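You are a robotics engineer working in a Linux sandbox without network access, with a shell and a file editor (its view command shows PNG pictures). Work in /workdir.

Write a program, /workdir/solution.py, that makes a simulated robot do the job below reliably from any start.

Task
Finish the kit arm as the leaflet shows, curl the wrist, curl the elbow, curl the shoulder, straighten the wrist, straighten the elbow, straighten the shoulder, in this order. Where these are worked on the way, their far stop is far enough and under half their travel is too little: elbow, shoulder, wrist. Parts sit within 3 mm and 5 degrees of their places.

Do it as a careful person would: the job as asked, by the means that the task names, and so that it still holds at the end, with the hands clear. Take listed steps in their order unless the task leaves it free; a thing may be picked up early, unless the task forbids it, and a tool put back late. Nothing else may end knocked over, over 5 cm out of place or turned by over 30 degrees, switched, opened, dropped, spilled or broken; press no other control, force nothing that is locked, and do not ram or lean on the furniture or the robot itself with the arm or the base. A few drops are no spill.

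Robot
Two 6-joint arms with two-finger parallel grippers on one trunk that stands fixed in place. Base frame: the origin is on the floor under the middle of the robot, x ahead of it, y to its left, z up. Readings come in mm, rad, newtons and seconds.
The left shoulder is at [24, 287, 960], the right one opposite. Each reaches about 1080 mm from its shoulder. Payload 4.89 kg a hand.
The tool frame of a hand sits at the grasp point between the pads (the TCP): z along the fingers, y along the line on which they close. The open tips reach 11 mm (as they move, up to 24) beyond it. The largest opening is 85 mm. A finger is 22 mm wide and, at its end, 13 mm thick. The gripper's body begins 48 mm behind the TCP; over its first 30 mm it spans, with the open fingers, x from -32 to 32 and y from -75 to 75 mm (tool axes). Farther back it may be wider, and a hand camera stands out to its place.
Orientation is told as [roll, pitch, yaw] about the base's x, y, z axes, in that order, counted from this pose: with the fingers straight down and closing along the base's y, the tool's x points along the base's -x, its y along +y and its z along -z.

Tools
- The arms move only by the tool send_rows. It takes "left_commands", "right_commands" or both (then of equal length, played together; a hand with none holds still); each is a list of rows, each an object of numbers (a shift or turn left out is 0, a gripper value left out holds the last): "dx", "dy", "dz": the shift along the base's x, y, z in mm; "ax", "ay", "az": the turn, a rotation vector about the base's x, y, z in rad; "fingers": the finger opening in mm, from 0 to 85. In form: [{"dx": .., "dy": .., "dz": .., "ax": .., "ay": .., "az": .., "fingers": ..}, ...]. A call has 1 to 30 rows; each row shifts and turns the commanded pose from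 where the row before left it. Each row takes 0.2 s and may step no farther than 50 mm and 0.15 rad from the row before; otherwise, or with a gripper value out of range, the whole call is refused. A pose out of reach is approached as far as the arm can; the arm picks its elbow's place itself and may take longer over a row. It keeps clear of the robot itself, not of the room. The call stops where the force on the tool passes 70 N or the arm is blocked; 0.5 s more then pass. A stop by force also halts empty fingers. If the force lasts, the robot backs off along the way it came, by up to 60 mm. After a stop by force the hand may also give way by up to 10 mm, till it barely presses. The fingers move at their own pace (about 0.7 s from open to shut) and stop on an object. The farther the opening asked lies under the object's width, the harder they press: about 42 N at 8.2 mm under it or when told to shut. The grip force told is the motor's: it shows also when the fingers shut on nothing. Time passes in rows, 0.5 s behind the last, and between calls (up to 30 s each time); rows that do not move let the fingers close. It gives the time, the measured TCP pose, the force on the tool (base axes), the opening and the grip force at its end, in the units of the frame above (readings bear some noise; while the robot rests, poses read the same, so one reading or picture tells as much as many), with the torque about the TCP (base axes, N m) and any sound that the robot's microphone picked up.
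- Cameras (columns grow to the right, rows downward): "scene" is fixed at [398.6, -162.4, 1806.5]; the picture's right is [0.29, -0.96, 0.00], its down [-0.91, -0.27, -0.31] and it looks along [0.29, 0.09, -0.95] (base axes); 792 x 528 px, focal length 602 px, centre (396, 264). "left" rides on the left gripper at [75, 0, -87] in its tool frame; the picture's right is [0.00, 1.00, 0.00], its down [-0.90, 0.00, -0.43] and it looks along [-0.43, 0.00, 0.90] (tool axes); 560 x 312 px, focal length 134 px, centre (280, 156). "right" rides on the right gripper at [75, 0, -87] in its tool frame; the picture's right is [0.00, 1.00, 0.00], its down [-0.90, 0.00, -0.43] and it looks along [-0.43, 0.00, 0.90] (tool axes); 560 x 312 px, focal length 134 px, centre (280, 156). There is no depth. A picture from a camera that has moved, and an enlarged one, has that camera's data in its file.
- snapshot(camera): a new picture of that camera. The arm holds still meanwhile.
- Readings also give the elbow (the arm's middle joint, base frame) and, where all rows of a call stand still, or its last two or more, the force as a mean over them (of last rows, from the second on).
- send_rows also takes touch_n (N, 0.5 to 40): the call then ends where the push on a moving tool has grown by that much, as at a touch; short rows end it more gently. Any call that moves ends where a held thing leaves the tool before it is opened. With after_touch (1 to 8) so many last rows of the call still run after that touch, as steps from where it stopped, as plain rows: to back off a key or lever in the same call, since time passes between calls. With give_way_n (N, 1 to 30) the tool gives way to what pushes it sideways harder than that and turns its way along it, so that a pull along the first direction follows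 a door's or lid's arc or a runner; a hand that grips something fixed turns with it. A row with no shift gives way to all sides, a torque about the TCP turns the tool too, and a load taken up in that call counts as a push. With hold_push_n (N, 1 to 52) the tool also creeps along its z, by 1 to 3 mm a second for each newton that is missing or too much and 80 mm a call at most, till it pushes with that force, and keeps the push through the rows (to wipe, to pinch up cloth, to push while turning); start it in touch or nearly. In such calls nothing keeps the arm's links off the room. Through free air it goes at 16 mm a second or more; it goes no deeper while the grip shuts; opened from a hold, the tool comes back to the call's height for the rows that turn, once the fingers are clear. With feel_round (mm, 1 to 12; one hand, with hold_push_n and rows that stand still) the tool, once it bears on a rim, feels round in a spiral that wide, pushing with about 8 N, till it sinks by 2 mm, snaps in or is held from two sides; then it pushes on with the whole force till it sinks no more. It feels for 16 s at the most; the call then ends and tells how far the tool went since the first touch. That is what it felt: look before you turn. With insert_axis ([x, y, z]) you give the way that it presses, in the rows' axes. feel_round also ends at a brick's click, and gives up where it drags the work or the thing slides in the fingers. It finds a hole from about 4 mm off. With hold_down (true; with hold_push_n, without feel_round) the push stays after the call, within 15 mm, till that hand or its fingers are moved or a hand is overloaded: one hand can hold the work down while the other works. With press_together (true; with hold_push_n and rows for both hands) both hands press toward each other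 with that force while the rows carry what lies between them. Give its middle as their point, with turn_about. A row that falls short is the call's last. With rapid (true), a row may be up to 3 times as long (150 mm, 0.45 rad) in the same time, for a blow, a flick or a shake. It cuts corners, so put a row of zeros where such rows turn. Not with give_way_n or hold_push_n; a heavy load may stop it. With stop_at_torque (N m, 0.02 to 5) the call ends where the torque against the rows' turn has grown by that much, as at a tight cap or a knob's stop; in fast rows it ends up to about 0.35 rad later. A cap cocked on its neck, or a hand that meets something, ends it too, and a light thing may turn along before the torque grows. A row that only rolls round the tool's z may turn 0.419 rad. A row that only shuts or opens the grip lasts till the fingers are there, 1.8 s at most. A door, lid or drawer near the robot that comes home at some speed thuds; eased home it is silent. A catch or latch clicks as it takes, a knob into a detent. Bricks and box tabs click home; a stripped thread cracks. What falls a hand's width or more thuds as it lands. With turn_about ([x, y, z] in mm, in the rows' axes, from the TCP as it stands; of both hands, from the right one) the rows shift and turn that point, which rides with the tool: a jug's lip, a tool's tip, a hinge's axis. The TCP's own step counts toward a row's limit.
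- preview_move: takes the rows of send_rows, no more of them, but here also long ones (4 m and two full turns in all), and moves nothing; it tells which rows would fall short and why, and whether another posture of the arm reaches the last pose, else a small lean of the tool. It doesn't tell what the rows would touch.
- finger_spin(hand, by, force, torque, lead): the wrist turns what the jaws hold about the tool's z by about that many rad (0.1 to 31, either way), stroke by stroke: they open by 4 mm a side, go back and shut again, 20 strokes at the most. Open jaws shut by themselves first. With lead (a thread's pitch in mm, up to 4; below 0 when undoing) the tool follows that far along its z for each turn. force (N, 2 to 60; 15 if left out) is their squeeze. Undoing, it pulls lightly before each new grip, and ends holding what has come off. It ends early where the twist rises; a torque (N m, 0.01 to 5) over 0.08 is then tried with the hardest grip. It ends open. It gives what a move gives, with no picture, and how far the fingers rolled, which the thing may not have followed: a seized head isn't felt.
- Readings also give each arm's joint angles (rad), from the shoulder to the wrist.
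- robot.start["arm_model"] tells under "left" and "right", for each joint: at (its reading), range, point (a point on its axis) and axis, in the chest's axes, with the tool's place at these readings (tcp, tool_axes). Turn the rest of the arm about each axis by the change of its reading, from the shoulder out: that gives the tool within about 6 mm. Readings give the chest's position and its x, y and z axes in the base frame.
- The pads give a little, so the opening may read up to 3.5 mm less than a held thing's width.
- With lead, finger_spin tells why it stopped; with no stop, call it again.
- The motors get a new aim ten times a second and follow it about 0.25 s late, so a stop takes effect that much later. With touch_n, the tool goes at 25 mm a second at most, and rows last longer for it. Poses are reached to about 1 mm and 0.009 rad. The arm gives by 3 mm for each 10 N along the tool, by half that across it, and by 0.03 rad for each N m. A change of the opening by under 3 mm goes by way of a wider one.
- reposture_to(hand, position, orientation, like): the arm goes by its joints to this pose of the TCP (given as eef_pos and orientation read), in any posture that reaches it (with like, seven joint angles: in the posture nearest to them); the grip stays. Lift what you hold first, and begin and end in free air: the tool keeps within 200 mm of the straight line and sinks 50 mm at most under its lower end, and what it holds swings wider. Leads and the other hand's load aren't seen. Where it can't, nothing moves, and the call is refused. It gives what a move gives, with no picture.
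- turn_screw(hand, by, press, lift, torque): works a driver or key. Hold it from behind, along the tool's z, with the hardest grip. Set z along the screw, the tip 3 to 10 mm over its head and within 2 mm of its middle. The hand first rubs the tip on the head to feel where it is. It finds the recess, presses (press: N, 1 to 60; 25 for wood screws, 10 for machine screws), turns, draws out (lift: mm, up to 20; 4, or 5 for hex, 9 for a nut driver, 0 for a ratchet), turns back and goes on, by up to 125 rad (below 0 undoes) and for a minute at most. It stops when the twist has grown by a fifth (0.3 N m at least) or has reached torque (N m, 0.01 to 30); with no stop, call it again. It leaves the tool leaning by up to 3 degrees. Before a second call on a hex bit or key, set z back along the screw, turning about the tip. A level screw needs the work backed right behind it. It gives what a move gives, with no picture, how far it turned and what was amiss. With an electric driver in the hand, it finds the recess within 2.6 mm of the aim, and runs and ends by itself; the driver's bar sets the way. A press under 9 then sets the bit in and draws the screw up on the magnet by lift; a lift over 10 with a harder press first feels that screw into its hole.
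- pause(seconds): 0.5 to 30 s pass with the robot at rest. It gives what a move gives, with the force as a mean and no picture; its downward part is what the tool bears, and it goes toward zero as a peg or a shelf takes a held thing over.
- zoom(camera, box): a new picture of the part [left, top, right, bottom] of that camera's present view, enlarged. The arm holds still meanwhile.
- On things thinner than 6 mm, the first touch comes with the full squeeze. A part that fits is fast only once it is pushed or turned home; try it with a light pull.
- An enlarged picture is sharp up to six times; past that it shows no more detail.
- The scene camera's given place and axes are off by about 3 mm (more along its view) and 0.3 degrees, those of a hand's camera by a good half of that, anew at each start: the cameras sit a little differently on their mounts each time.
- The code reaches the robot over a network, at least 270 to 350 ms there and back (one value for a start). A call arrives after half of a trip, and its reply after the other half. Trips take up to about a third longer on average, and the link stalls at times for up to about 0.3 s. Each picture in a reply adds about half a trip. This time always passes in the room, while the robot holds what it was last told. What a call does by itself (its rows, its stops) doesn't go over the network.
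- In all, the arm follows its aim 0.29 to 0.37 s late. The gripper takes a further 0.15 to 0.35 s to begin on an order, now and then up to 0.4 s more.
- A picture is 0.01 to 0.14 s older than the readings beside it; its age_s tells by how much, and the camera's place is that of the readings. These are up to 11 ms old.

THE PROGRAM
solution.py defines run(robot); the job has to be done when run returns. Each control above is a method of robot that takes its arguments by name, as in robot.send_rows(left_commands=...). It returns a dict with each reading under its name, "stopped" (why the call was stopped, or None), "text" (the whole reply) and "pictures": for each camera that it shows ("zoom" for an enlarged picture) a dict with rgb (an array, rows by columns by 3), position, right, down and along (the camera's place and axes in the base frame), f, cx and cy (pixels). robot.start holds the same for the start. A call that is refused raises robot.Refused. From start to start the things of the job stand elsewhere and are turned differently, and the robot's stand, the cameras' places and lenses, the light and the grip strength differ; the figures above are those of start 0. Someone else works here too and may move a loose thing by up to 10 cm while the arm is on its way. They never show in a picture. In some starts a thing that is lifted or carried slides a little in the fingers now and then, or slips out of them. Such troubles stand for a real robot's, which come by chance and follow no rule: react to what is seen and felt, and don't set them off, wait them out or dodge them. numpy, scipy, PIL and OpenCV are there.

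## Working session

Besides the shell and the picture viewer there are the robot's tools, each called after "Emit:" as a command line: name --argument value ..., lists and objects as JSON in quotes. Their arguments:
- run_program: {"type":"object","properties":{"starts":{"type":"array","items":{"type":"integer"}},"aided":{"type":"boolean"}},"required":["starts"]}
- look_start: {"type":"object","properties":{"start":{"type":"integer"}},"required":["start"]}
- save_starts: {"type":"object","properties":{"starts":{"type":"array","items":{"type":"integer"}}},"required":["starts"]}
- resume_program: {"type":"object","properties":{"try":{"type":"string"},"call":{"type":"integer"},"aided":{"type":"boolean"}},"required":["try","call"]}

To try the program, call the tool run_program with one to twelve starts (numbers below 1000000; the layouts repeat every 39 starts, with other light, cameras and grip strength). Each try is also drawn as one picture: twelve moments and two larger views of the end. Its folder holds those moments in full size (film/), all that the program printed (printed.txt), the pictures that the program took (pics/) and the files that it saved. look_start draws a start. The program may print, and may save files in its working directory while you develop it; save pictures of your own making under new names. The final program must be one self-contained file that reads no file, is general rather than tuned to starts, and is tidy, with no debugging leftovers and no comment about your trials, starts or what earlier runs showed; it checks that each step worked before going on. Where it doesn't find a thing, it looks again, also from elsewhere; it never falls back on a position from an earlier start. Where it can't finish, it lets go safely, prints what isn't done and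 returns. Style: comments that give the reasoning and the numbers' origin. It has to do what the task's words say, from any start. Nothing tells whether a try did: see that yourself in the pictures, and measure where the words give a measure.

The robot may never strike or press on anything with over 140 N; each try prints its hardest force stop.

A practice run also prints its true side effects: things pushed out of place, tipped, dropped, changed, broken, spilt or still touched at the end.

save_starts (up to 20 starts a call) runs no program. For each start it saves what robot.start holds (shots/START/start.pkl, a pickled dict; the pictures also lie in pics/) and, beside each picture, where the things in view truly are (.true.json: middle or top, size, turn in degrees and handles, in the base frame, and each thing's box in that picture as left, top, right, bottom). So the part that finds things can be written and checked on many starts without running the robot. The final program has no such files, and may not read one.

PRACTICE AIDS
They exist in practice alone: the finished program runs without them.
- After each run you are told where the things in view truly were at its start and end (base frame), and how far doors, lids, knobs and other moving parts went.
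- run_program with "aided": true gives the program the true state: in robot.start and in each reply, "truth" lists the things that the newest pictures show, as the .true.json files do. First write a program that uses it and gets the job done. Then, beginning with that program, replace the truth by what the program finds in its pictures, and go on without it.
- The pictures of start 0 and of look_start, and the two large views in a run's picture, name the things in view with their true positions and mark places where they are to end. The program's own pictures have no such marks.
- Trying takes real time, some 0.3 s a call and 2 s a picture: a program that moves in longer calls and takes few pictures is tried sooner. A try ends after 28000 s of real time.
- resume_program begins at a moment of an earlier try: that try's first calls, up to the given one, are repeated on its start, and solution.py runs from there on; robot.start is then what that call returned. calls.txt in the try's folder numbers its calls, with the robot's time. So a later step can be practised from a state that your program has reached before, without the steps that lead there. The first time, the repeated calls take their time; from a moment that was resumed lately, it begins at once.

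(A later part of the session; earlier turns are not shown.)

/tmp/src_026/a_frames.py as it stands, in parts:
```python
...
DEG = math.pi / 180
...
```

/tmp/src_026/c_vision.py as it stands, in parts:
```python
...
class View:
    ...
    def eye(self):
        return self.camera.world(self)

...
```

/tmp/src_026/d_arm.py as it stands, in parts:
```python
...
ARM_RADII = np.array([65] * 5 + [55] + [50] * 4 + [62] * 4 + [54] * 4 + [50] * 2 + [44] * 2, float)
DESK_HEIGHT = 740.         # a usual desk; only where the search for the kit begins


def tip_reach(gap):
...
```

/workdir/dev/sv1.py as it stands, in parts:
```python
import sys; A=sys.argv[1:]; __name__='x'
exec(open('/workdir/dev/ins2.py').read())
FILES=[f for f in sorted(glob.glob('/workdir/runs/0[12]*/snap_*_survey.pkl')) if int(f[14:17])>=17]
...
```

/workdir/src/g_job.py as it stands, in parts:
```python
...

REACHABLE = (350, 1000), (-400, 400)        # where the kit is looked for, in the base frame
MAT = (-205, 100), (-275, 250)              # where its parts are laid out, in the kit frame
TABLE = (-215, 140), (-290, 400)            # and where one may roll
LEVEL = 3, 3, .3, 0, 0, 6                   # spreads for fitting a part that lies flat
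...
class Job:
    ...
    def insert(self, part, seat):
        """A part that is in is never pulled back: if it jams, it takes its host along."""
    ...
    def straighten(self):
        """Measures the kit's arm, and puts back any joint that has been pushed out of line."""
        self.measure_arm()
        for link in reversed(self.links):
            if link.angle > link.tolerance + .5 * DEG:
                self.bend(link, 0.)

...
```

```bash
cd /workdir; python3 - <<'EOF'
import sys
sys.path.insert(0,'/workdir/dev'); from edit import *
sub(D,'''DESK_HEIGHT = 740.         # a usual desk; only where the search for the kit begins
''','''DESK_HEIGHT = 740.         # a usual desk; only where the search for the kit begins
REACHABLE = (350, 1000), (-400, 400)        # what both arms reach of it: x from, to, and y from, to
''')
sub(G,'''REACHABLE = (350, 1000), (-400, 400)        # where the kit is looked for, in the base frame
MAT = (-205, 100), (-275, 250)              # where its parts are laid out, in the kit frame
''','''MAT = (-205, 100), (-275, 250)              # where the parts are laid out, in the kit frame
''')
EOF
grep -n "def parking_place" -A8 src/d_arm.py src/e_hand.py | head -12; grep -n parking_place src/*.py; for d in runs/026_*; do echo $d; dev/lg.sh $(basename $d) | grep 'measure_arm' | tail -8 | cut -c1-110; done | head -60
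```

```text
src/d_arm.py:71:def parking_place(side, lens):
src/d_arm.py-72-    """A pose where the arm is out of the other one's way and out of the scene camera's sight of the table."""
src/d_arm.py-73-    eye, along = np.array(lens["position"]), np.array(lens["along"])
src/d_arm.py-74-    middle = eye + along * (DESK_HEIGHT - eye[2]) / along[2]
src/d_arm.py-75-    rays = np.array([middle + (x, y, 0) for x, y in itertools.product(range(-250, 251, 50), repeat=2)]) - eye
src/d_arm.py-76-    rays /= norm(rays, axis=1)[:, None]
src/d_arm.py-77-
src/d_arm.py-78-    def hidden(pose):
src/d_arm.py-79-        balls = hand_balls(85)
src/d_arm.py:71:def parking_place(side, lens):
src/e_hand.py:29:        self.park = parking_place(self.side, robot.start["pictures"]["scene"])
src/e_hand.py:30:        self.other_park = parking_place(-self.side, robot.start["pictures"]["scene"])
runs/026_start274
[136 281s] measure_arm ->  angles 0.3/0.3 0.7/0.7 -0.0/0.1 share 0.67 ov33-34 cpu 3
[149 310s] measure_arm ->  angles -0.2/0.0 3.9/3.4 49.0/50.0 share 0.69 ov36-37 cpu 3
[161 344s] measure_arm ->  angles 1.4/1.3 79.3/80.0 50.4/50.0 share 0.60 ov38-39 cpu 4
[175 373s] measure_arm ->  angles 29.9/30.0 79.5/80.0 50.7/50.0 share 0.68 ov40-41 cpu 4
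[188 405s] measure_arm ->  angles 29.9/30.0 79.8/80.0 0.0/0.0 share 0.59 ov42-43 cpu 4
[200 439s] measure_arm ->  angles 28.9/29.1 0.3/0.0 0.5/0.7 share 0.73 ov44-45 cpu 4
[210 464s] measure_arm ->  angles 0.4/0.6 0.4/0.1 0.6/0.9 share 0.69 ov46-47 cpu 3
[217 478s] measure_arm ->  angles 0.6/0.6 0.3/0.1 0.7/0.9 share 0.68 ov51-52 cpu 4
runs/026_start275
[438 1145s] measure_arm ->  angles -0.4/0.0 2.8/1.6 48.5/50.0 share 0.73 ov116-117 cpu 3
[448 1173s] measure_arm ->  angles 0.8/0.8 79.4/80.0 50.7/50.0 share 0.66 ov118-119 cpu 4
[458 1198s] measure_arm ->  angles 29.8/30.0 79.5/80.0 50.6/50.0 share 0.70 ov120-121 cpu 4
[469 1227s] measure_arm ->  angles 29.9/30.0 79.3/79.5 0.2/0.0 share 0.62 ov122-123 cpu 4
[479 1258s] measure_arm ->  angles 27.5/27.6 8.0/7.6 0.3/0.7 share 0.66 ov124-125 cpu 4
[488 1279s] measure_arm ->  angles 26.2/26.3 0.2/0.0 1.0/1.0 share 0.69 ov126-127 cpu 4
[502 1307s] measure_arm ->  angles 0.2/0.4 0.4/0.1 0.8/1.1 share 0.70 ov128-129 cpu 4
[509 1323s] measure_arm ->  angles 0.3/0.4 0.2/0.1 1.0/1.1 share 0.69 ov133-134 cpu 4
runs/026_start277
[172 381s] measure_arm ->  angles 0.0/0.2 3.0/2.4 49.1/50.0 share 0.71 ov43-44 cpu 3
[182 409s] measure_arm ->  angles 0.9/0.7 79.2/80.0 50.7/50.0 share 0.63 ov45-46 cpu 4
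[194 435s] measure_arm ->  angles 29.8/30.0 79.5/80.0 50.6/50.0 share 0.68 ov47-48 cpu 4
[206 468s] measure_arm ->  angles 29.9/29.9 79.4/79.9 1.7/1.4 share 0.63 ov49-50 cpu 4
[218 501s] measure_arm ->  angles 26.8/26.9 6.2/6.0 2.1/2.1 share 0.64 ov51-52 cpu 4
[229 524s] measure_arm ->  angles 25.7/25.9 0.4/0.0 2.0/2.2 share 0.68 ov53-54 cpu 4
[240 550s] measure_arm ->  angles -0.1/0.0 0.4/0.1 2.0/2.4 share 0.69 ov55-56 cpu 3
[247 561s] measure_arm ->  angles -0.0/0.0 0.3/0.1 2.1/2.4 share 0.69 ov60-61 cpu 3
runs/026_start278
[149 336s] measure_arm ->  angles -0.2/0.0 0.4/0.0 -0.4/0.0 share 0.69 ov35-36 cpu 3
[159 361s] measure_arm ->  angles -0.2/0.0 3.5/2.8 48.8/50.0 share 0.74 ov38-39 cpu 3
[169 389s] measure_arm ->  angles 0.9/1.0 79.4/80.0 50.3/50.0 share 0.58 ov40-41 cpu 4
[183 419s] measure_arm ->  angles 29.8/30.0 79.4/80.0 50.8/50.0 share 0.69 ov42-43 cpu 4
[192 447s] measure_arm ->  angles 29.8/30.0 79.5/79.8 0.3/0.0 share 0.61 ov44-45 cpu 4
[202 478s] measure_arm ->  angles 28.5/28.9 0.7/0.2 0.5/0.7 share 0.68 ov46-47 cpu 4
[212 503s] measure_arm ->  angles -0.1/0.1 0.7/0.3 0.4/0.9 share 0.68 ov48-49 cpu 3
[219 517s] measure_arm ->  angles -0.0/0.1 0.6/0.3 0.4/0.9 share 0.71 ov53-54 cpu 3
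runs/026_start279
[160 356s] measure_arm ->  angles -0.1/0.2 3.2/2.8 49.3/50.0 share 0.71 ov42-43 cpu 3
[173 386s] measure_arm ->  angles 0.3/0.4 79.5/80.0 50.5/50.0 share 0.64 ov44-45 cpu 4
[182 409s] measure_arm ->  angles 29.8/30.0 79.3/80.0 50.9/50.0 share 0.67 ov46-47 cpu 4
[194 440s] measure_arm ->  angles 29.9/30.0 78.4/78.7 0.2/0.0 share 0.62 ov48-49 cpu 4
[207 478s] measure_arm ->  angles 29.6/29.8 2.6/2.5 0.7/0.7 share 0.72 ov50-51 cpu 4
[217 499s] measure_arm ->  angles 28.3/28.5 0.3/0.0 0.6/0.9 share 0.72 ov52-53 cpu 4
[227 523s] measure_arm ->  angles -0.0/0.0 0.2/0.1 0.7/1.0 share 0.69 ov54-55 cpu 3
[234 537s] measure_arm ->  angles 0.0/0.0 0.3/0.1 0.6/1.0 share 0.66 ov59-60 cpu 3
runs/026_start280
[143 303s] measure_arm ->  angles 0.1/0.0 0.0/0.0 -0.2/0.0 share 0.68 ov35-36 cpu 3
[155 330s] measure_arm ->  angles -0.2/0.0 3.3/2.8 49.0/50.0 share 0.74 ov38-39 cpu 3
[165 356s] measure_arm ->  angles 0.9/0.9 79.5/80.0 50.2/50.0 share 0.59 ov40-41 cpu 4
[175 380s] measure_arm ->  angles 30.2/30.0 79.1/80.0 50.8/50.0 share 0.51 ov42-43 cpu 4
[185 408s] measure_arm ->  angles 30.0/30.0 78.8/79.7 1.0/0.0 share 0.57 ov44-45 cpu 4
[195 438s] measure_arm ->  angles 29.3/29.3 0.1/0.0 0.5/0.6 share 0.70 ov46-47 cpu 4
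[209 466s] measure_arm ->  angles 0.3/0.4 0.4/0.1 0.4/0.8 share 0.69 ov48-49 cpu 3
[216 479s] measure_arm ->  angles 0.4/0.4 0.4/0.1 0.5/0.8 share 0.69 ov53-54 cpu 4
runs/026_start281
[155 341s] measure_arm ->  angles -0.1/0.0 0.2/0.0 -0.3/0.0 share 0.68 ov35-36 cpu 3
[167 369s] measure_arm ->  angles -0.2/0.0 3.4/2.9 49.4/50.0 share 0.67 ov38-39 cpu 3
[177 401s] measure_arm ->  angles 1.0/1.2 79.8/80.0 50.2/50.0 share 0.61 ov40-41 cpu 4
[187 425s] measure_arm ->  angles 29.9/30.0 79.3/80.0 50.8/50.0 share 0.68 ov42-43 cpu 4
[196 453s] measure_arm ->  angles 29.7/30.0 79.4/79.6 0.7/0.1 share 0.61 ov44-45 cpu 4
```

```bash
cd /workdir; python3 - <<'EOF'
import sys
sys.path.insert(0,'/workdir/dev'); from edit import *
sub(D,'''    eye, along = np.array(lens["position"]), np.array(lens["along"])
    middle = eye + along * (DESK_HEIGHT - eye[2]) / along[2]
    rays = np.array([middle + (x, y, 0) for x, y in itertools.product(range(-250, 251, 50), repeat=2)]) - eye
''','''    eye = np.array(lens["position"])
    rays = np.array(list(itertools.product(*np.linspace(*np.transpose(REACHABLE), 11).T, [DESK_HEIGHT]))) - eye
''')
sub(G,'''            if link.angle > link.tolerance + .5 * DEG:
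''','''            if link.angle > 1.6 * DEG:               # three times the error of measuring
''')
EOF
sed -n 70,86p src/d_arm.py; cat src/a_frames.py src/b_shapes.py
```

```text
def parking_place(side, lens):
    """A pose where the arm is out of the other one's way and out of the scene camera's sight of the table."""
    eye = np.array(lens["position"])
    rays = np.array(list(itertools.product(*np.linspace(*np.transpose(REACHABLE), 11).T, [DESK_HEIGHT]))) - eye
    rays /= norm(rays, axis=1)[:, None]

    def hidden(pose):
        balls = hand_balls(85)
        centres = np.vstack([posture(side, pose)[1][0], carry(pose, balls[:, :3])]) - eye
        return (norm(np.cross(rays[:, None], centres), axis=2) < np.r_[ARM_RADII, balls[:, 3]]).any(1).sum() // 4

    places = (300, 410, 1200), (220, 270, 1200), (300, 300, 1300), (220, 600, 1200)
    return min((moved(FINGERS_DOWN, [x, y * side, z]) for x, y, z in places), key=hidden)


def hand_screen(gap):
"""Finishes the kit arm and works its three joints from stop to stop.

Things are found by sliding their outlines over the pictures, and measured by fitting their edges.
Grips and paths are chosen by trying many against a model of the robot and of what stands around it.
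"""
import contextlib
import copy
import functools
import itertools
import math
import re
from collections import Counter, namedtuple

import cv2
import numpy as np
from scipy.spatial import ConvexHull
from scipy.spatial.transform import Rotation

DEG = math.pi / 180
inv = np.linalg.inv
norm = np.linalg.norm


class Trouble(Exception):
    """A step did not work; the text tells what was seen or felt."""


# ---------------------------------------------------------------- frames
# A pose is a 4 x 4 matrix. Lengths are in mm, angles in rad.

def shift(x=0., y=0., z=0.):
    pose = np.eye(4)
    pose[:3, 3] = x, y, z
    return pose


def turn(x=0., y=0., z=0.):
    pose = np.eye(4)
    pose[:3, :3] = Rotation.from_rotvec([x, y, z]).as_matrix()
    return pose


def carry(pose, points):
    return np.asarray(points, float) @ pose[:3, :3].T + pose[:3, 3]


def moved(pose, by):
    """The pose shifted along the base's axes."""
    return shift(*by) @ pose


def step_between(a, b):
    """Shift and rotation vector, in the base's axes, that take pose a to pose b."""
    return b[:3, 3] - a[:3, 3], Rotation.from_matrix(b[:3, :3] @ a[:3, :3].T).as_rotvec()


def near(a, b, distance, angle):
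    way, spin = step_between(a, b)
    return norm(way) < distance and norm(spin) < angle


def nearest(poses, other):
    """That one of the poses which is turned least from the other."""
    return min(poses, key=lambda pose: norm(step_between(pose, other)[1]))


def line(a, b, stride, swing=.13, fewest=1):
    """Poses from a (left out) to b, at most stride mm and swing rad apart."""
    way, spin = step_between(a, b)
    count = max(fewest, math.ceil(norm(way) / stride), math.ceil(norm(spin) / swing))
    share = np.arange(1, count + 1)[:, None] / count
    poses = np.tile(np.eye(4), (count, 1, 1))
    poses[:, :3, :3] = Rotation.from_rotvec(share * spin).as_matrix() @ a[:3, :3]
    poses[:, :3, 3] = a[:3, 3] + share * way
    return list(poses)


FINGERS_DOWN = turn(y=math.pi)     # the tool's axes at orientation [0, 0, 0]

# ---------------------------------------------------------------- shapes

def rect(x, y, length, width, z):
    return [(x + a * length / 2, y + b * width / 2, z) for a, b in ((-1, -1), (1, -1), (1, 1), (-1, 1))]


def block(x, y, length, width, low, high):
    return rect(x, y, length, width, low) + rect(x, y, length, width, high)


def circle(radius, corners):
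    return [(radius * math.cos(a), radius * math.sin(a)) for a in np.arange(corners) * 2 * math.pi / corners]


def drum(x, y, radius, low, high, corners=20):
    return [(x + a, y + b, z) for a, b in circle(radius, corners) for z in (low, high)]


def walls(x, y, length, width, thick, low, high):
    return [solid for s in (-1, 1) for solid in (
        block(x + s * (length - thick) / 2, y, thick, width, low, high),
        block(x, y + s * (width - thick) / 2, length, thick, low, high))]


def cheeks(inner, outer, *ends):
    """The two side plates of a link; each end is a disc (height, radius) about the x axis."""
    return [[(s * x, a, z + b) for z, radius in ends for a, b in circle(radius, 20) for x in (inner, outer)]
            for s in (-1, 1)]


def pillow(length, width, height, radius):
    """A block with all its edges rounded."""
    ball = np.array([v for v in itertools.product((0, .42, 1), repeat=3) if max(v) == 1])
    core = np.array([length, width, height]) / 2 - radius
    corner = core + radius * ball / norm(ball, axis=1)[:, None]
    return np.vstack([corner * signs for signs in itertools.product((-1, 1), repeat=3)]) + [0, 0, height / 2]


def outward(mark):
    """The way that a flat mark faces; its corners are listed anticlockwise."""
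    out = np.cross(mark[1] - mark[0], mark[2] - mark[1])
    return out / norm(out)


class Shape:
    """Convex solids and flat marks on them, with points sampled along all their edges."""

    def __init__(self, solids, marks=(), spacing=1.):
        self.solids = [np.array(solid, float) for solid in solids]
        self.marks = [np.array(mark, float) for mark in marks]
        self.planes = []
        edges = []
        for corners in self.solids:
            hull = ConvexHull(corners)
            self.planes.append(np.unique(hull.equations.round(5), axis=0))
            for face, k in itertools.product(range(len(hull.simplices)), range(3)):
                other = hull.neighbors[face, k]
                sides = hull.equations[[face, other], :3]
                if face < other and sides[0] @ sides[1] < .9999:
                    edges.append((*corners[np.delete(hull.simplices[face], k)], sides))
        for corners in self.marks:
            edges += [(a, b, np.array([outward(corners)] * 2)) for a, b in zip(corners, np.roll(corners, -1, 0))]
        samples = []
        for a, b, sides in edges:
            length = norm(b - a)
            count = max(1, round(length / spacing))
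            samples += [(a + (b - a) * (k + .5) / count, (b - a) / length, sides, length / count / spacing)
                        for k in range(count)]
        self.points, self.tangents, self.sides, self.weights = map(np.array, zip(*samples))
        # An edge that bends by under 35 degrees belongs to a round face and shows only as an outline.
        bend = (self.sides[:, 0] * self.sides[:, 1]).sum(1)
        self.sharp = (bend < math.cos(35 * DEG)) | (bend > .99995)
        # The box around the shape reaches down to the origin: pins too thin to draw stand there.
        corners = np.vstack(self.solids)
        self.low, self.high = corners.min(0).clip(None, [np.inf, np.inf, 0]), corners.max(0)
        self.middle, self.size = (self.low + self.high) / 2, self.high - self.low
        self.bounds = np.array([(solid.min(0), solid.max(0)) for solid in self.solids])
        self.box = np.array(list(itertools.product(*np.linspace(self.low, self.high, 4).T)))

    def hides(self, eye, points):
        """Which of the points lie behind a solid, seen from the eye (all in the shape's frame)."""
        hidden = np.zeros(len(points), bool)
        for planes in self.planes:
            out = points @ planes[:, :3].T + planes[:, 3] + .15       # a point on a face is outside
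            rate = (eye - points) @ planes[:, :3].T + 1e-9
            cross = -out / rate
            hidden |= np.where(rate < 0, cross, 0).max(1) < np.where(rate > 0, cross, 1).min(1).clip(None, 1)
        return hidden

    def distance(self, points, radii):
        """How far each ball is from the shape (below 0: in it); beyond 25 mm, from the box around it."""
        def from_box(low, high, points):
            out = np.maximum(np.maximum(low - points, points - high), 0)
            return np.sqrt(np.einsum("...i,...i", out, out))

        gaps = from_box(self.low, self.high, points) - radii
        close = gaps < 25
        if close.any():
            points, radii = points[close], radii[close]
            each = from_box(self.bounds[:, None, 0], self.bounds[:, None, 1], points) - radii
            for k in np.flatnonzero(each.min(1) < 25):
                beyond = (self.planes[k][:, :3] @ points.T + self.planes[k][:, 3:]).max(0)
                each[k] = np.where(beyond < 0, beyond - radii, np.maximum(each[k], beyond - radii))
            gaps[close] = each.min(0)
        return gaps

    def edges_seen(self, eye):
        """Which samples show as an edge from the eye (in the shape's frame)."""
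        sight = eye - self.points
        facing = (self.sides * sight[:, None]).sum(2) / norm(sight, axis=1)[:, None]
        seen = np.where(self.sharp, facing.max(1) > .1, facing.prod(1) < 0)
        seen[seen] = ~self.hides(eye, self.points[seen])
        return seen


class Thing:
    """A shape at a pose, told in the frame of its parent: another thing, a hand, or the base (None)."""

    def __init__(self, shape, pose, parent=None, screened=True):
        self.shape, self.pose, self.parent = shape, pose, parent
        self.known = True
        self.screened = screened                     # whether the fingers may hide it
        self.doubt = 0.                              # mm of room that the fingers leave it beyond the usual

    def world(self, view=None):
        return self.pose if self.parent is None else self.parent.world(view) @ self.pose

    def attach(self, parent):
        self.pose, self.parent = inv(parent.world()) @ self.world(), parent

    def corners(self):
        return carry(self.world(), self.shape.box)

    def gap_to(self, other):
        return other.shape.distance(carry(inv(other.world()), self.corners()), np.zeros(len(self.shape.box))).min()

    def root(self):
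        return self.parent.root() if self.parent else self

    def rides_on(self, other):
        return self is other or isinstance(self.parent, Thing) and self.parent.rides_on(other)


# The kit's sizes were measured in close pictures taken from many sides.
# Kit frame: origin on the table under the arm, x along the joints' axes and away from the
# table's front edge, y toward the end of the plate that carries the tray.
PLATE = Shape(
    [block(0, 45, 159.7, 229.8, 0, 6.5), block(-35, 105, 53.6, 71.7, 6.5, 9.6)]      # plate, white board
    + [block(-35 + s * 18, 105, 4.5, 43.5, 9.6, 18.1) for s in (-1, 1)]               # its two sockets
    + walls(40, 105, 44.1, 75.1, 3, 6.5, 15.1)                                        # battery tray
    + [drum(0, 0, 50, 6.5, 10.2, 48), drum(0, 0, 42.9, 10.2, 55.4, 48), block(0, 0, 33, 19, 55.4, 95)],
    [rect(-35, 139, 24, 4, 9.7)], spacing=1.5)                                        # yellow mark
# Each link has its origin on its own pivot and stands upright along z.
UPPER_ARM = Shape(cheeks(18.5, 22, (0, 17), (59, 12))
                  + [block(0, 0, 37, 25, 27, 56), block(0, 0, 23.4, 17.3, 56, 94)], spacing=1.5)
FOREARM = Shape(cheeks(13, 16, (0, 11), (44, 9))
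                + [block(0, 0, 26, 16, 20, 53), block(0, 0, 14, 11.5, 53, 76.5)], spacing=1.5)
CUP = Shape(cheeks(8.4, 11, (0, 6.9), (8, 6.9)) + [block(0, 0, 22.3, 29.7, 12.6, 17.5)]
            + walls(0, 0, 19.1, 29.8, 3, 17.5, 26.9), spacing=.7)
# Each loose part has its origin under its middle, x along its length and z up as it is mounted.
BATTERY = Shape([pillow(68, 37, 19, 5.3)], [rect(s * 20, 0, 6.1, 27.15, 19.2) for s in (-1, 1)])
BOARD = Shape([block(0, 0, 59.7, 45.8, 8.5, 10.1)]
              + [solid for s in (-1, 1) for solid in (
                  block(6, s * 6.35, 31.8, 4.6, 10.1, 18.7),                          # sockets
                  drum(-20.1, s * 11, 3.9, 10.1, 18),                                 # capacitors
                  block(0, s * 18, 40.6, 2.5, 6, 8.5))],                              # pin strips
              [rect(-27.9, 0, 3.4, 24.1, 10.6)])                                      # yellow strip
RECEIVER = Shape([block(0, 0, 36, 16, 8.5, 10.1), block(0, 0, 17.7, 9.9, 10.1, 15.1)]
                 + [solid for s in (-1, 1) for solid in (
                     block(s * 14.1, 0, 4, 6, 10.1, 11.1),                            # chips
                     block(0, s * 6.35, 30.5, 2.5, 6, 8.5))],                         # pin strips
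                 [rect(0, 0, 17.7, 9.9, 15.1)], spacing=.7)                           # bright lid
SERVO = Shape([pillow(23, 12.25, 26, 1), drum(0, 0, 2.5, 26, 32)],
              [[(s * x, -s * 6.2, z) for x, z, _ in rect(0, 17.6, 16.2, 9.2, 0)] for s in (-1, 1)], spacing=.7)
CLAW = Shape([block(0, 0, 30.2, 19.1, 0, 13.9), block(0, 0, 34.3, 19.2, 13.9, 23)]
             + [solid for s in (-1, 1) for solid in (
                 rect(s * 11.6, 0, 8.9, 11.8, 23) + rect(s * 9.1, 0, 4.2, 8.2, 52),
                 block(s * 6.9, 0, 1, 7, 40.3, 51.6))], spacing=.7)

# What the hands keep off, in the kit frame and with some 10 mm to spare: the table, the wall behind
# it and the tall work at the next place; that place's small parts; the leaflet, which leans back.
FURNITURE = Shape([block(55, 450, 570, 1520, -700, 0), block(520, 0, 400, 3000, -700, 1500),
                   block(55, 800, 570, 760, 0, 330)], spacing=500)
NEIGHBOURS = Shape([block(55, 345, 570, 150, 0, 42)], spacing=500)
LEAFLET = Shape([rect(215, 0, 220, 520, 0) + rect(255, 0, 140, 520, 275)], spacing=500)
# The robot's trunk and the feet of its arms, in the base frame and with 30 mm to spare.
TRUNK = Shape([block(-50, 0, 500, 1100, 0, 880)] + [drum(60, y, 100, 880, 1040, 12) for y in (-420, 420)], spacing=500)
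```

```bash
cd /workdir; export OMP_NUM_THREADS=1 OPENBLAS_NUM_THREADS=1; python3 dev/park1.py | sed '/---/,$d'; dev/build.sh t_dev.py; timeout 400 python3 dev/sim.py "range(1)" | tail -5 | cut -c1-200; grep -n "truth" src/t_dev.py | head -20 | cut -c1-170
```

```text
15 [ 185.  566. 1448.] [[220.0, 270.0, 1200.0], [300.0, -410.0, 1200.0]] [0, 0] [[64, 0, 0, 77], [0, 0, 0, 0]]
134 [ 290.  532. 1500.] [[220.0, 270.0, 1200.0], [300.0, -410.0, 1200.0]] [0, 0] [[31, 0, 0, 0], [0, 0, 0, 0]]
136 [ 292. -684. 1495.] [[300.0, 410.0, 1200.0], [220.0, -270.0, 1200.0]] [0, 0] [[0, 0, 0, 0], [11, 0, 0, 0]]
203 [-390. -170. 1734.] [[300.0, 410.0, 1200.0], [300.0, -300.0, 1300.0]] [0, 0] [[0, 0, 0, 0], [10, 0, 0, 22]]
275 [-190.  123. 1437.] [[220.0, 270.0, 1200.0], [300.0, -410.0, 1200.0]] [0, 0] [[23, 0, 0, 34], [0, 0, 0, 0]]
285 [ 213.  947. 1653.] [[220.0, 270.0, 1200.0], [300.0, -410.0, 1200.0]] [0, 0] [[2, 0, 0, 0], [0, 0, 0, 0]]
89
== 0 [808.0, -50.0, 827.0] [1.0, 0.0, 0.0]
   battery:l w37 t[10, 10] h7/-0; servo board:r w46 t[10, 10] h4/-0 REGRIP; servo board:r w46 t[0, 0] h7/0; receiver:r w16 t[0, 0] h5/0; claw servo:r w12 t[10, 10] h7/-0; claw:r w19 t[10, 10] h7/-0; w
   robot 354s calls 130 cpu 18
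30:            for t in r.get('truth',[]): TRUTH[t['name']]=t
33:                extra=[l for l in r['text'].split('\n') if not l.startswith(('t:','left_','right_','chest','left joints','right joints','truth'))]
137:    for t in robot.start.get('truth',[]): TRUTH[t['name']]=t
```

Emit:
run_program --starts '[275,203,313,315,317,320,323,326,329,332,335,338]' --aided true

```text
start 275: the program ran to its end; ended at 542 s after 249 calls; force stops 0; side effects: none; picture: runs/027_start275/film.png
truly, at the start (base frame, mm): green battery pack middle [531.0, 77.0, 751.0], turned -118.0 degrees; black servo board middle [684.0, 242.0, 751.0], turned 161.0 degrees; red receiver stick middle [454.0, 49.0, 750.0], turned -106.0 degrees; purple claw servo middle [598.0, 110.0, 758.0], turned 117.0 degrees; white claw middle [457.0, -20.0, 768.0], turned 111.0 degrees; wrist middle [642.0, -6.0, 997.0], turned to 0.0 degrees (shut 0.0, open 50.0); elbow middle [642.0, -6.0, 948.0], turned to 0.0 degrees (shut 0.0, open 80.0); shoulder middle [642.0, -6.0, 872.0], turned to 0.0 degrees (shut 0.0, open 30.0)
truly, at the end (base frame, mm): green battery pack middle [745.0, 41.0, 757.0], turned -135.0 degrees; black servo board middle [692.0, 93.0, 763.0], turned -135.0 degrees; red receiver stick middle [687.0, 89.0, 775.0], turned -135.0 degrees; purple claw servo middle [641.0, -6.0, 1015.0], turned -135.0 degrees; white claw middle [641.0, -7.0, 1043.0], turned 45.0 degrees; wrist middle [642.0, -6.0, 997.0], turned to 1.1 degrees (shut 0.0, open 50.0); elbow middle [642.0, -6.0, 948.0], turned to 0.1 degrees (shut 0.0, open 80.0); shoulder middle [642.0, -6.0, 872.0], turned to 0.0 degrees (shut 0.0, open 30.0)
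truly, parts that move: wrist turns from 0 (shut) to 50 (open) degrees: 0 at the start, 0 to 50 on the way, 1.1 at the end; elbow turns from 0 (shut) to 80 (open) degrees: 0 at the start, 0 to 80 on the way, 0.1 at the end; shoulder turns from 0 (shut) to 30 (open) degrees: 0 at the start, 0 to 30 on the way, 0 at the end
done

start 203: the program ran to its end; ended at 543 s after 235 calls; force stops 0; side effects: none; picture: runs/027_start203/film.png
truly, at the start (base frame, mm): green battery pack middle [540.0, 181.0, 751.0], turned -46.0 degrees; black servo board middle [663.0, 255.0, 751.0], turned 110.0 degrees; red receiver stick middle [517.0, -84.0, 751.0], turned 170.0 degrees; purple claw servo middle [474.0, 118.0, 758.0], turned -166.0 degrees; white claw middle [419.0, 45.0, 768.0], turned -177.0 degrees; wrist middle [607.0, 30.0, 997.0], turned to 0.0 degrees (shut 0.0, open 50.0); elbow middle [607.0, 30.0, 948.0], turned to 0.0 degrees (shut 0.0, open 80.0); shoulder middle [607.0, 30.0, 872.0], turned to 0.0 degrees (shut 0.0, open 30.0)
truly, at the end (base frame, mm): green battery pack middle [709.0, 75.0, 757.0], turned 45.0 degrees; black servo board middle [656.0, 129.0, 763.0], turned -135.0 degrees; red receiver stick middle [652.0, 124.0, 775.0], turned 45.0 degrees; purple claw servo middle [606.0, 29.0, 1015.0], turned 45.0 degrees; white claw middle [606.0, 29.0, 1043.0], turned 45.0 degrees; wrist middle [606.0, 29.0, 997.0], turned to 1.0 degrees (shut 0.0, open 50.0); elbow middle [607.0, 30.0, 948.0], turned to 0.1 degrees (shut 0.0, open 80.0); shoulder middle [607.0, 30.0, 872.0], turned to 0.0 degrees (shut 0.0, open 30.0)
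truly, parts that move: wrist turns from 0 (shut) to 50 (open) degrees: 0 at the start, 0 to 50 on the way, 1 at the end; elbow turns from 0 (shut) to 80 (open) degrees: 0 at the start, 0 to 80 on the way, 0.1 at the end; shoulder turns from 0 (shut) to 30 (open) degrees: 0 at the start, 0 to 30 on the way, 0 at the end
done

start 313: the program ran to its end; ended at 570 s after 253 calls; force stops 0; side effects: none; picture: runs/027_start313/film.png
truly, at the start (base frame, mm): green battery pack middle [636.0, 168.0, 751.0], turned -90.0 degrees; black servo board middle [479.0, 3.0, 751.0], turned -140.0 degrees; red receiver stick middle [474.0, -205.0, 751.0], turned -14.0 degrees; purple claw servo middle [378.0, -66.0, 758.0], turned 139.0 degrees; white claw middle [441.0, -61.0, 768.0], turned -153.0 degrees; wrist middle [571.0, -76.0, 997.0], turned to 0.0 degrees (shut 0.0, open 50.0); elbow middle [571.0, -76.0, 948.0], turned to 0.0 degrees (shut 0.0, open 80.0); shoulder middle [571.0, -76.0, 872.0], turned to 0.0 degrees (shut 0.0, open 30.0); flanged rod bearing middle [710.0, 196.0, 760.0], turned -135.0 degrees; kit arm leaflet middle [756.0, -191.0, 875.0], turned -137.0 degrees; black bump stop middle [668.0, 239.0, 750.0], turned -135.0 degrees
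truly, at the end (base frame, mm): green battery pack middle [674.0, -31.0, 757.0], turned 45.0 degrees; black servo board middle [621.0, 22.0, 763.0], turned -135.0 degrees; red receiver stick middle [617.0, 18.0, 775.0], turned -135.0 degrees; purple claw servo middle [571.0, -77.0, 1015.0], turned 45.0 degrees; white claw middle [570.0, -77.0, 1043.0], turned -135.0 degrees; wrist middle [571.0, -77.0, 997.0], turned to 0.9 degrees (shut 0.0, open 50.0); elbow middle [571.0, -77.0, 948.0], turned to 0.1 degrees (shut 0.0, open 80.0); shoulder middle [571.0, -76.0, 872.0], turned to 0.0 degrees (shut 0.0, open 30.0)
truly, parts that move: wrist turns from 0 (shut) to 50 (open) degrees: 0 at the start, 0 to 50 on the way, 0.9 at the end; elbow turns from 0 (shut) to 80 (open) degrees: 0 at the start, 0 to 80 on the way, 0.1 at the end; shoulder turns from 0 (shut) to 30 (open) degrees: 0 at the start, 0 to 30 on the way, 0 at the end
the claw does not go in
done

start 315: the program ran to its end; ended at 510 s after 225 calls; force stops 0; side effects: none; picture: runs/027_start315/film.png
truly, at the start (base frame, mm): green battery pack middle [521.0, 86.0, 751.0], turned 161.0 degrees; black servo board middle [619.0, 150.0, 751.0], turned -140.0 degrees; red receiver stick middle [687.0, 288.0, 750.0], turned 43.0 degrees; purple claw servo middle [538.0, 154.0, 758.0], turned 96.0 degrees; white claw middle [542.0, -42.0, 769.0], turned 175.0 degrees; wrist middle [677.0, 30.0, 997.0], turned to 0.0 degrees (shut 0.0, open 50.0); elbow middle [677.0, 30.0, 948.0], turned to 0.0 degrees (shut 0.0, open 80.0); shoulder middle [677.0, 30.0, 872.0], turned to 0.0 degrees (shut 0.0, open 30.0); kit arm leaflet middle [844.0, -110.0, 875.0], turned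 -134.0 degrees
truly, at the end (base frame, mm): green battery pack middle [780.0, 76.0, 757.0], turned -135.0 degrees; black servo board middle [727.0, 129.0, 763.0], turned -135.0 degrees; red receiver stick middle [723.0, 125.0, 775.0], turned 45.0 degrees; purple claw servo middle [677.0, 30.0, 1015.0], turned 45.0 degrees; white claw middle [677.0, 30.0, 1043.0], turned -135.0 degrees; wrist middle [677.0, 30.0, 997.0], turned to 0.0 degrees (shut 0.0, open 50.0); elbow middle [677.0, 30.0, 948.0], turned to 0.0 degrees (shut 0.0, open 80.0); shoulder middle [677.0, 30.0, 872.0], turned to 0.0 degrees (shut 0.0, open 30.0)
truly, parts that move: wrist turns from 0 (shut) to 50 (open) degrees: 0 at the start, 0 to 50 on the way, 0 at the end; elbow turns from 0 (shut) to 80 (open) degrees: 0 at the start, 0 to 80 on the way, 0 at the end; shoulder turns from 0 (shut) to 30 (open) degrees: 0 at the start, 0 to 30 on the way, 0 at the end
done

start 317: the program ran to its end; ended at 491 s after 213 calls; force stops 0; side effects: none; picture: runs/027_start317/film.png
truly, at the start (base frame, mm): green battery pack middle [453.0, -109.0, 752.0], turned 97.0 degrees; black servo board middle [717.0, 220.0, 751.0], turned 25.0 degrees; red receiver stick middle [640.0, 157.0, 750.0], turned 53.0 degrees; purple claw servo middle [390.0, -13.0, 758.0], turned -5.0 degrees; white claw middle [532.0, 75.0, 768.0], turned -84.0 degrees; wrist middle [642.0, -6.0, 997.0], turned to 0.0 degrees (shut 0.0, open 50.0); elbow middle [642.0, -6.0, 948.0], turned to 0.0 degrees (shut 0.0, open 80.0); shoulder middle [642.0, -6.0, 872.0], turned to 0.0 degrees (shut 0.0, open 30.0); kit arm leaflet middle [845.0, -127.0, 875.0], turned -133.0 degrees
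truly, at the end (base frame, mm): green battery pack middle [745.0, 41.0, 757.0], turned -135.0 degrees; black servo board middle [692.0, 93.0, 763.0], turned -135.0 degrees; red receiver stick middle [687.0, 89.0, 775.0], turned -135.0 degrees; purple claw servo middle [642.0, -6.0, 1015.0], turned 45.0 degrees; white claw middle [641.0, -7.0, 1043.0], turned -135.0 degrees; wrist middle [642.0, -6.0, 997.0], turned to 0.9 degrees (shut 0.0, open 50.0); elbow middle [642.0, -6.0, 948.0], turned to 0.1 degrees (shut 0.0, open 80.0); shoulder middle [642.0, -6.0, 872.0], turned to 0.0 degrees (shut 0.0, open 30.0)
truly, parts that move: wrist turns from 0 (shut) to 50 (open) degrees: 0 at the start, 0 to 50 on the way, 0.9 at the end; elbow turns from 0 (shut) to 80 (open) degrees: 0 at the start, 0 to 80 on the way, 0.1 at the end; shoulder turns from 0 (shut) to 30 (open) degrees: 0 at the start, 0 to 30 on the way, 0 at the end
done

start 320: the program ran to its end; ended at 556 s after 228 calls; force stops 0; side effects: none; picture: runs/027_start320/film.png
truly, at the start (base frame, mm): green battery pack middle [540.0, 181.0, 751.0], turned -46.0 degrees; black servo board middle [663.0, 255.0, 751.0], turned 110.0 degrees; red receiver stick middle [517.0, -84.0, 751.0], turned 170.0 degrees; purple claw servo middle [474.0, 118.0, 758.0], turned -166.0 degrees; white claw middle [419.0, 45.0, 768.0], turned -177.0 degrees; wrist middle [607.0, 30.0, 997.0], turned to 0.0 degrees (shut 0.0, open 50.0); elbow middle [607.0, 30.0, 948.0], turned to 0.0 degrees (shut 0.0, open 80.0); shoulder middle [607.0, 30.0, 872.0], turned to 0.0 degrees (shut 0.0, open 30.0)
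truly, at the end (base frame, mm): green battery pack middle [710.0, 75.0, 757.0], turned 45.0 degrees; black servo board middle [656.0, 129.0, 763.0], turned -135.0 degrees; red receiver stick middle [652.0, 125.0, 774.0], turned 45.0 degrees; purple claw servo middle [606.0, 29.0, 1015.0], turned -134.0 degrees; white claw middle [606.0, 29.0, 1043.0], turned 45.0 degrees; wrist middle [606.0, 29.0, 997.0], turned to 0.9 degrees (shut 0.0, open 50.0); elbow middle [607.0, 30.0, 948.0], turned to 0.1 degrees (shut 0.0, open 80.0); shoulder middle [607.0, 30.0, 872.0], turned to 0.0 degrees (shut 0.0, open 30.0)
truly, parts that move: wrist turns from 0 (shut) to 50 (open) degrees: 0 at the start, 0 to 50 on the way, 0.9 at the end; elbow turns from 0 (shut) to 80 (open) degrees: 0 at the start, 0 to 80 on the way, 0.1 at the end; shoulder turns from 0 (shut) to 30 (open) degrees: 0 at the start, 0 to 30 on the way, 0 at the end
done

start 323: the program ran to its end; ended at 822 s after 336 calls; force stops 0; side effects: none; picture: runs/027_start323/film.png
truly, at the start (base frame, mm): green battery pack middle [720.0, 67.0, 751.0], turned -67.0 degrees; black servo board middle [975.0, 105.0, 751.0], turned -5.0 degrees; red receiver stick middle [668.0, -184.0, 751.0], turned 12.0 degrees; purple claw servo middle [616.0, -51.0, 758.0], turned 151.0 degrees; white claw middle [669.0, -18.0, 768.0], turned 176.0 degrees; wrist middle [819.0, -41.0, 997.0], turned to 0.0 degrees (shut 0.0, open 50.0); elbow middle [819.0, -41.0, 948.0], turned to 0.0 degrees (shut 0.0, open 80.0); shoulder middle [819.0, -41.0, 872.0], turned to 0.0 degrees (shut 0.0, open 30.0)
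truly, at the end (base frame, mm): green battery pack middle [921.0, 4.0, 757.0], turned 45.0 degrees; black servo board middle [869.0, 58.0, 763.0], turned -135.0 degrees; red receiver stick middle [864.0, 54.0, 774.0], turned -135.0 degrees; purple claw servo middle [818.0, -42.0, 1015.0], turned -135.0 degrees; white claw middle [818.0, -42.0, 1043.0], turned -135.0 degrees; wrist middle [819.0, -41.0, 997.0], turned to 1.1 degrees (shut 0.0, open 50.0); elbow middle [819.0, -41.0, 948.0], turned to 0.1 degrees (shut 0.0, open 80.0); shoulder middle [819.0, -41.0, 872.0], turned to 0.0 degrees (shut 0.0, open 30.0)
truly, parts that move: wrist turns from 0 (shut) to 50 (open) degrees: 0 at the start, 0 to 50 on the way, 1.1 at the end; elbow turns from 0 (shut) to 80 (open) degrees: 0 at the start, 0 to 80 on the way, 0.1 at the end; shoulder turns from 0 (shut) to 30 (open) degrees: 0 at the start, 0 to 30 on the way, 0 at the end
the left hand was stopped: stopped in row 8 (left hand): the held thing left the tool; the commanded pose is now the measured one
the left hand was stopped: stopped in row 13 (left hand): the held thing left the tool; the commanded pose is now the measured one
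done

start 326: the program ran to its end; ended at 480 s after 221 calls; force stops 0; side effects: none; picture: runs/027_start326/film.png
truly, at the start (base frame, mm): green battery pack middle [488.0, 137.0, 751.0], turned 109.0 degrees; black servo board middle [584.0, 246.0, 751.0], turned -93.0 degrees; purple claw servo middle [390.0, 10.0, 758.0], turned -19.0 degrees; white claw middle [431.0, 60.0, 768.0], turned 30.0 degrees; wrist middle [642.0, 65.0, 997.0], turned to 0.0 degrees (shut 0.0, open 50.0); elbow middle [642.0, 65.0, 948.0], turned to 0.0 degrees (shut 0.0, open 80.0); shoulder middle [642.0, 65.0, 872.0], turned to 0.0 degrees (shut 0.0, open 30.0)
truly, at the end (base frame, mm): green battery pack middle [745.0, 111.0, 757.0], turned 45.0 degrees; black servo board middle [692.0, 164.0, 763.0], turned -135.0 degrees; red receiver stick middle [687.0, 160.0, 775.0], turned 45.0 degrees; purple claw servo middle [642.0, 64.0, 1015.0], turned 45.0 degrees; white claw middle [641.0, 64.0, 1043.0], turned -135.0 degrees; wrist middle [642.0, 65.0, 997.0], turned to 0.9 degrees (shut 0.0, open 50.0); elbow middle [642.0, 65.0, 948.0], turned to 0.1 degrees (shut 0.0, open 80.0); shoulder middle [642.0, 65.0, 872.0], turned to 0.0 degrees (shut 0.0, open 30.0)
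truly, parts that move: wrist turns from 0 (shut) to 50 (open) degrees: 0 at the start, 0 to 50 on the way, 0.9 at the end; elbow turns from 0 (shut) to 80 (open) degrees: 0 at the start, 0 to 80 on the way, 0.1 at the end; shoulder turns from 0 (shut) to 30 (open) degrees: 0 at the start, 0 to 30 on the way, 0 at the end
done

start 329: the program ran to its end; ended at 557 s after 246 calls; force stops 0; side effects: none; picture: runs/027_start329/film.png
truly, at the start (base frame, mm): green battery pack middle [563.0, -161.0, 751.0], turned 36.0 degrees; black servo board middle [570.0, 104.0, 751.0], turned 129.0 degrees; red receiver stick middle [741.0, -277.0, 751.0], turned 169.0 degrees; purple claw servo middle [558.0, -233.0, 758.0], turned 108.0 degrees; white claw middle [735.0, -229.0, 769.0], turned -91.0 degrees; wrist middle [708.0, -50.0, 997.0], turned to 0.0 degrees (shut 0.0, open 50.0); elbow middle [708.0, -50.0, 948.0], turned to 0.0 degrees (shut 0.0, open 80.0); shoulder middle [708.0, -50.0, 872.0], turned to 0.0 degrees (shut 0.0, open 30.0)
truly, at the end (base frame, mm): green battery pack middle [748.0, 54.0, 757.0], turned -90.0 degrees; black servo board middle [673.0, 55.0, 763.0], turned -90.0 degrees; red receiver stick middle [673.0, 49.0, 774.0], turned 90.0 degrees; purple claw servo middle [708.0, -51.0, 1015.0], turned 90.0 degrees; white claw middle [708.0, -51.0, 1043.0], turned 90.0 degrees; wrist middle [708.0, -50.0, 997.0], turned to 0.8 degrees (shut 0.0, open 50.0); elbow middle [708.0, -50.0, 948.0], turned to 0.1 degrees (shut 0.0, open 80.0); shoulder middle [708.0, -50.0, 872.0], turned to 0.0 degrees (shut 0.0, open 30.0)
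truly, parts that move: wrist turns from 0 (shut) to 50 (open) degrees: 0 at the start, 0 to 50 on the way, 0.8 at the end; elbow turns from 0 (shut) to 80 (open) degrees: 0 at the start, 0 to 80 on the way, 0.1 at the end; shoulder turns from 0 (shut) to 30 (open) degrees: 0 at the start, 0 to 30 on the way, 0 at the end
done

start 332: the program ran to its end; ended at 544 s after 243 calls; force stops 0; side effects: none; picture: runs/027_start332/film.png
truly, at the start (base frame, mm): green battery pack middle [396.0, 2.0, 751.0], turned 137.0 degrees; black servo board middle [655.0, 284.0, 751.0], turned 11.0 degrees; red receiver stick middle [495.0, -37.0, 751.0], turned 64.0 degrees; purple claw servo middle [319.0, -18.0, 758.0], turned 146.0 degrees; white claw middle [457.0, -129.0, 769.0], turned 106.0 degrees; wrist middle [607.0, 30.0, 997.0], turned to 0.0 degrees (shut 0.0, open 50.0); elbow middle [607.0, 30.0, 948.0], turned to 0.0 degrees (shut 0.0, open 80.0); shoulder middle [607.0, 30.0, 872.0], turned to 0.0 degrees (shut 0.0, open 30.0); kit arm leaflet middle [738.0, -114.0, 875.0], turned -135.0 degrees
truly, at the end (base frame, mm): green battery pack middle [709.0, 75.0, 757.0], turned -135.0 degrees; black servo board middle [656.0, 129.0, 763.0], turned -135.0 degrees; red receiver stick middle [652.0, 125.0, 774.0], turned 45.0 degrees; purple claw servo middle [606.0, 29.0, 1015.0], turned 45.0 degrees; white claw middle [606.0, 29.0, 1043.0], turned 45.0 degrees; wrist middle [606.0, 29.0, 997.0], turned to 1.0 degrees (shut 0.0, open 50.0); elbow middle [607.0, 30.0, 948.0], turned to 0.1 degrees (shut 0.0, open 80.0); shoulder middle [607.0, 30.0, 872.0], turned to 0.0 degrees (shut 0.0, open 30.0)
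truly, parts that move: wrist turns from 0 (shut) to 50 (open) degrees: 0 at the start, 0 to 50 on the way, 1 at the end; elbow turns from 0 (shut) to 80 (open) degrees: 0 at the start, 0 to 80 on the way, 0.1 at the end; shoulder turns from 0 (shut) to 30 (open) degrees: 0 at the start, 0 to 30 on the way, 0 at the end
done

start 335: the program ran to its end; ended at 487 s after 216 calls; force stops 0; side effects: none; picture: runs/027_start335/film.png
truly, at the start (base frame, mm): green battery pack middle [496.0, 125.0, 751.0], turned 52.0 degrees; black servo board middle [572.0, 186.0, 751.0], turned 35.0 degrees; red receiver stick middle [414.0, -146.0, 751.0], turned 117.0 degrees; purple claw servo middle [423.0, 76.0, 758.0], turned -87.0 degrees; white claw middle [368.0, -16.0, 768.0], turned 2.0 degrees; wrist middle [571.0, -6.0, 997.0], turned to 0.0 degrees (shut 0.0, open 50.0); elbow middle [571.0, -6.0, 948.0], turned to 0.0 degrees (shut 0.0, open 80.0); shoulder middle [571.0, -6.0, 872.0], turned to 0.0 degrees (shut 0.0, open 30.0); kit arm leaflet middle [704.0, -206.0, 875.0], turned -137.0 degrees; flanged rod bearing middle [710.0, 267.0, 760.0], turned -135.0 degrees
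truly, at the end (base frame, mm): green battery pack middle [674.0, 40.0, 757.0], turned 45.0 degrees; black servo board middle [621.0, 93.0, 763.0], turned -135.0 degrees; red receiver stick middle [617.0, 89.0, 775.0], turned 45.0 degrees; purple claw servo middle [571.0, -6.0, 1015.0], turned -135.0 degrees; white claw middle [571.0, -7.0, 1043.0], turned 45.0 degrees; wrist middle [571.0, -6.0, 997.0], turned to 0.9 degrees (shut 0.0, open 50.0); elbow middle [571.0, -6.0, 948.0], turned to 0.1 degrees (shut 0.0, open 80.0); shoulder middle [571.0, -6.0, 872.0], turned to 0.0 degrees (shut 0.0, open 30.0)
truly, parts that move: wrist turns from 0 (shut) to 50 (open) degrees: 0 at the start, 0 to 50 on the way, 0.9 at the end; elbow turns from 0 (shut) to 80 (open) degrees: 0 at the start, 0 to 80 on the way, 0.1 at the end; shoulder turns from 0 (shut) to 30 (open) degrees: 0 at the start, 0 to 30 on the way, 0 at the end
done

start 338: the program ran to its end; ended at 477 s after 211 calls; force stops 0; side effects: none; picture: runs/027_start338/film.png
truly, at the start (base frame, mm): green battery pack middle [475.0, -174.0, 752.0], turned 75.0 degrees; black servo board middle [749.0, 50.0, 751.0], turned -14.0 degrees; red receiver stick middle [455.0, -84.0, 750.0], turned 122.0 degrees; purple claw servo middle [568.0, 84.0, 758.0], turned 6.0 degrees; white claw middle [516.0, 30.0, 768.0], turned -129.0 degrees; wrist middle [607.0, -112.0, 997.0], turned to 0.0 degrees (shut 0.0, open 50.0); elbow middle [607.0, -112.0, 948.0], turned to 0.0 degrees (shut 0.0, open 80.0); shoulder middle [607.0, -112.0, 872.0], turned to 0.0 degrees (shut 0.0, open 30.0)
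truly, at the end (base frame, mm): green battery pack middle [709.0, -66.0, 757.0], turned -134.0 degrees; black servo board middle [656.0, -13.0, 763.0], turned -135.0 degrees; red receiver stick middle [652.0, -17.0, 775.0], turned 45.0 degrees; purple claw servo middle [606.0, -113.0, 1015.0], turned 45.0 degrees; white claw middle [605.0, -113.0, 1043.0], turned -135.0 degrees; wrist middle [606.0, -113.0, 997.0], turned to 0.8 degrees (shut 0.0, open 50.0); elbow middle [606.0, -112.0, 948.0], turned to 0.5 degrees (shut 0.0, open 80.0); shoulder middle [607.0, -112.0, 872.0], turned to 0.0 degrees (shut 0.0, open 30.0)
truly, parts that move: wrist turns from 0 (shut) to 50 (open) degrees: 0 at the start, 0 to 50 on the way, 0.8 at the end; elbow turns from 0 (shut) to 80 (open) degrees: 0 at the start, 0 to 80 on the way, 0.5 at the end; shoulder turns from 0 (shut) to 30 (open) degrees: 0 at the start, 0 to 30 on the way, 0 at the end
done
```

```bash
cd /workdir; ls runs | head -20; ls runs/001*/pics 2>/dev/null | head -30; ls *.png 2>/dev/null | head; ls dev | head -80
```

```text
002_start0
004_start12
005_start12
006_start12
007_start12
008_start12
009_start12
010_start12
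011_start12
011_start51
012_start51
013_start0
013_start1
013_start10
013_start11
013_start2
013_start3
013_start4
013_start5
013_start6
base.py
build.sh
cf1.py
cf2.py
cf3.py
cf4.py
cs1.py
d1.py
d2.py
d3.py
d4.py
data.py
e1.py
e10.py
e2.py
e3.py
e4.py
e5.py
e6.py
e7.py
e8.py
e9.py
edit.py
g1.py
g2.py
g3.py
g4.py
g5.py
g6.py
g7.py
g8.py
g9.py
geo.py
ins0.py
ins1.py
ins2.py
ins3.py
ins4.py
ins5.py
ins6.py
ins7.py
ins8.py
ins9.py
kin.py
lg.sh
ma1.py
ma2.py
ma3.py
ma4.py
mc.py
ml1.py
ml2.py
ortho.py
ov.py
park.py
park1.py
pp.py
prof.py
s1.py
s2.py
s3.py
s4.py
sim.py
snap.py
sv1.py
tr.py
view.py
x1.py
y1.py
y2.py
y3.py
y4.py
y5.py
y6.py
y7.py
z1.py
z2.py
z3.py
z4.py
z5.py
```

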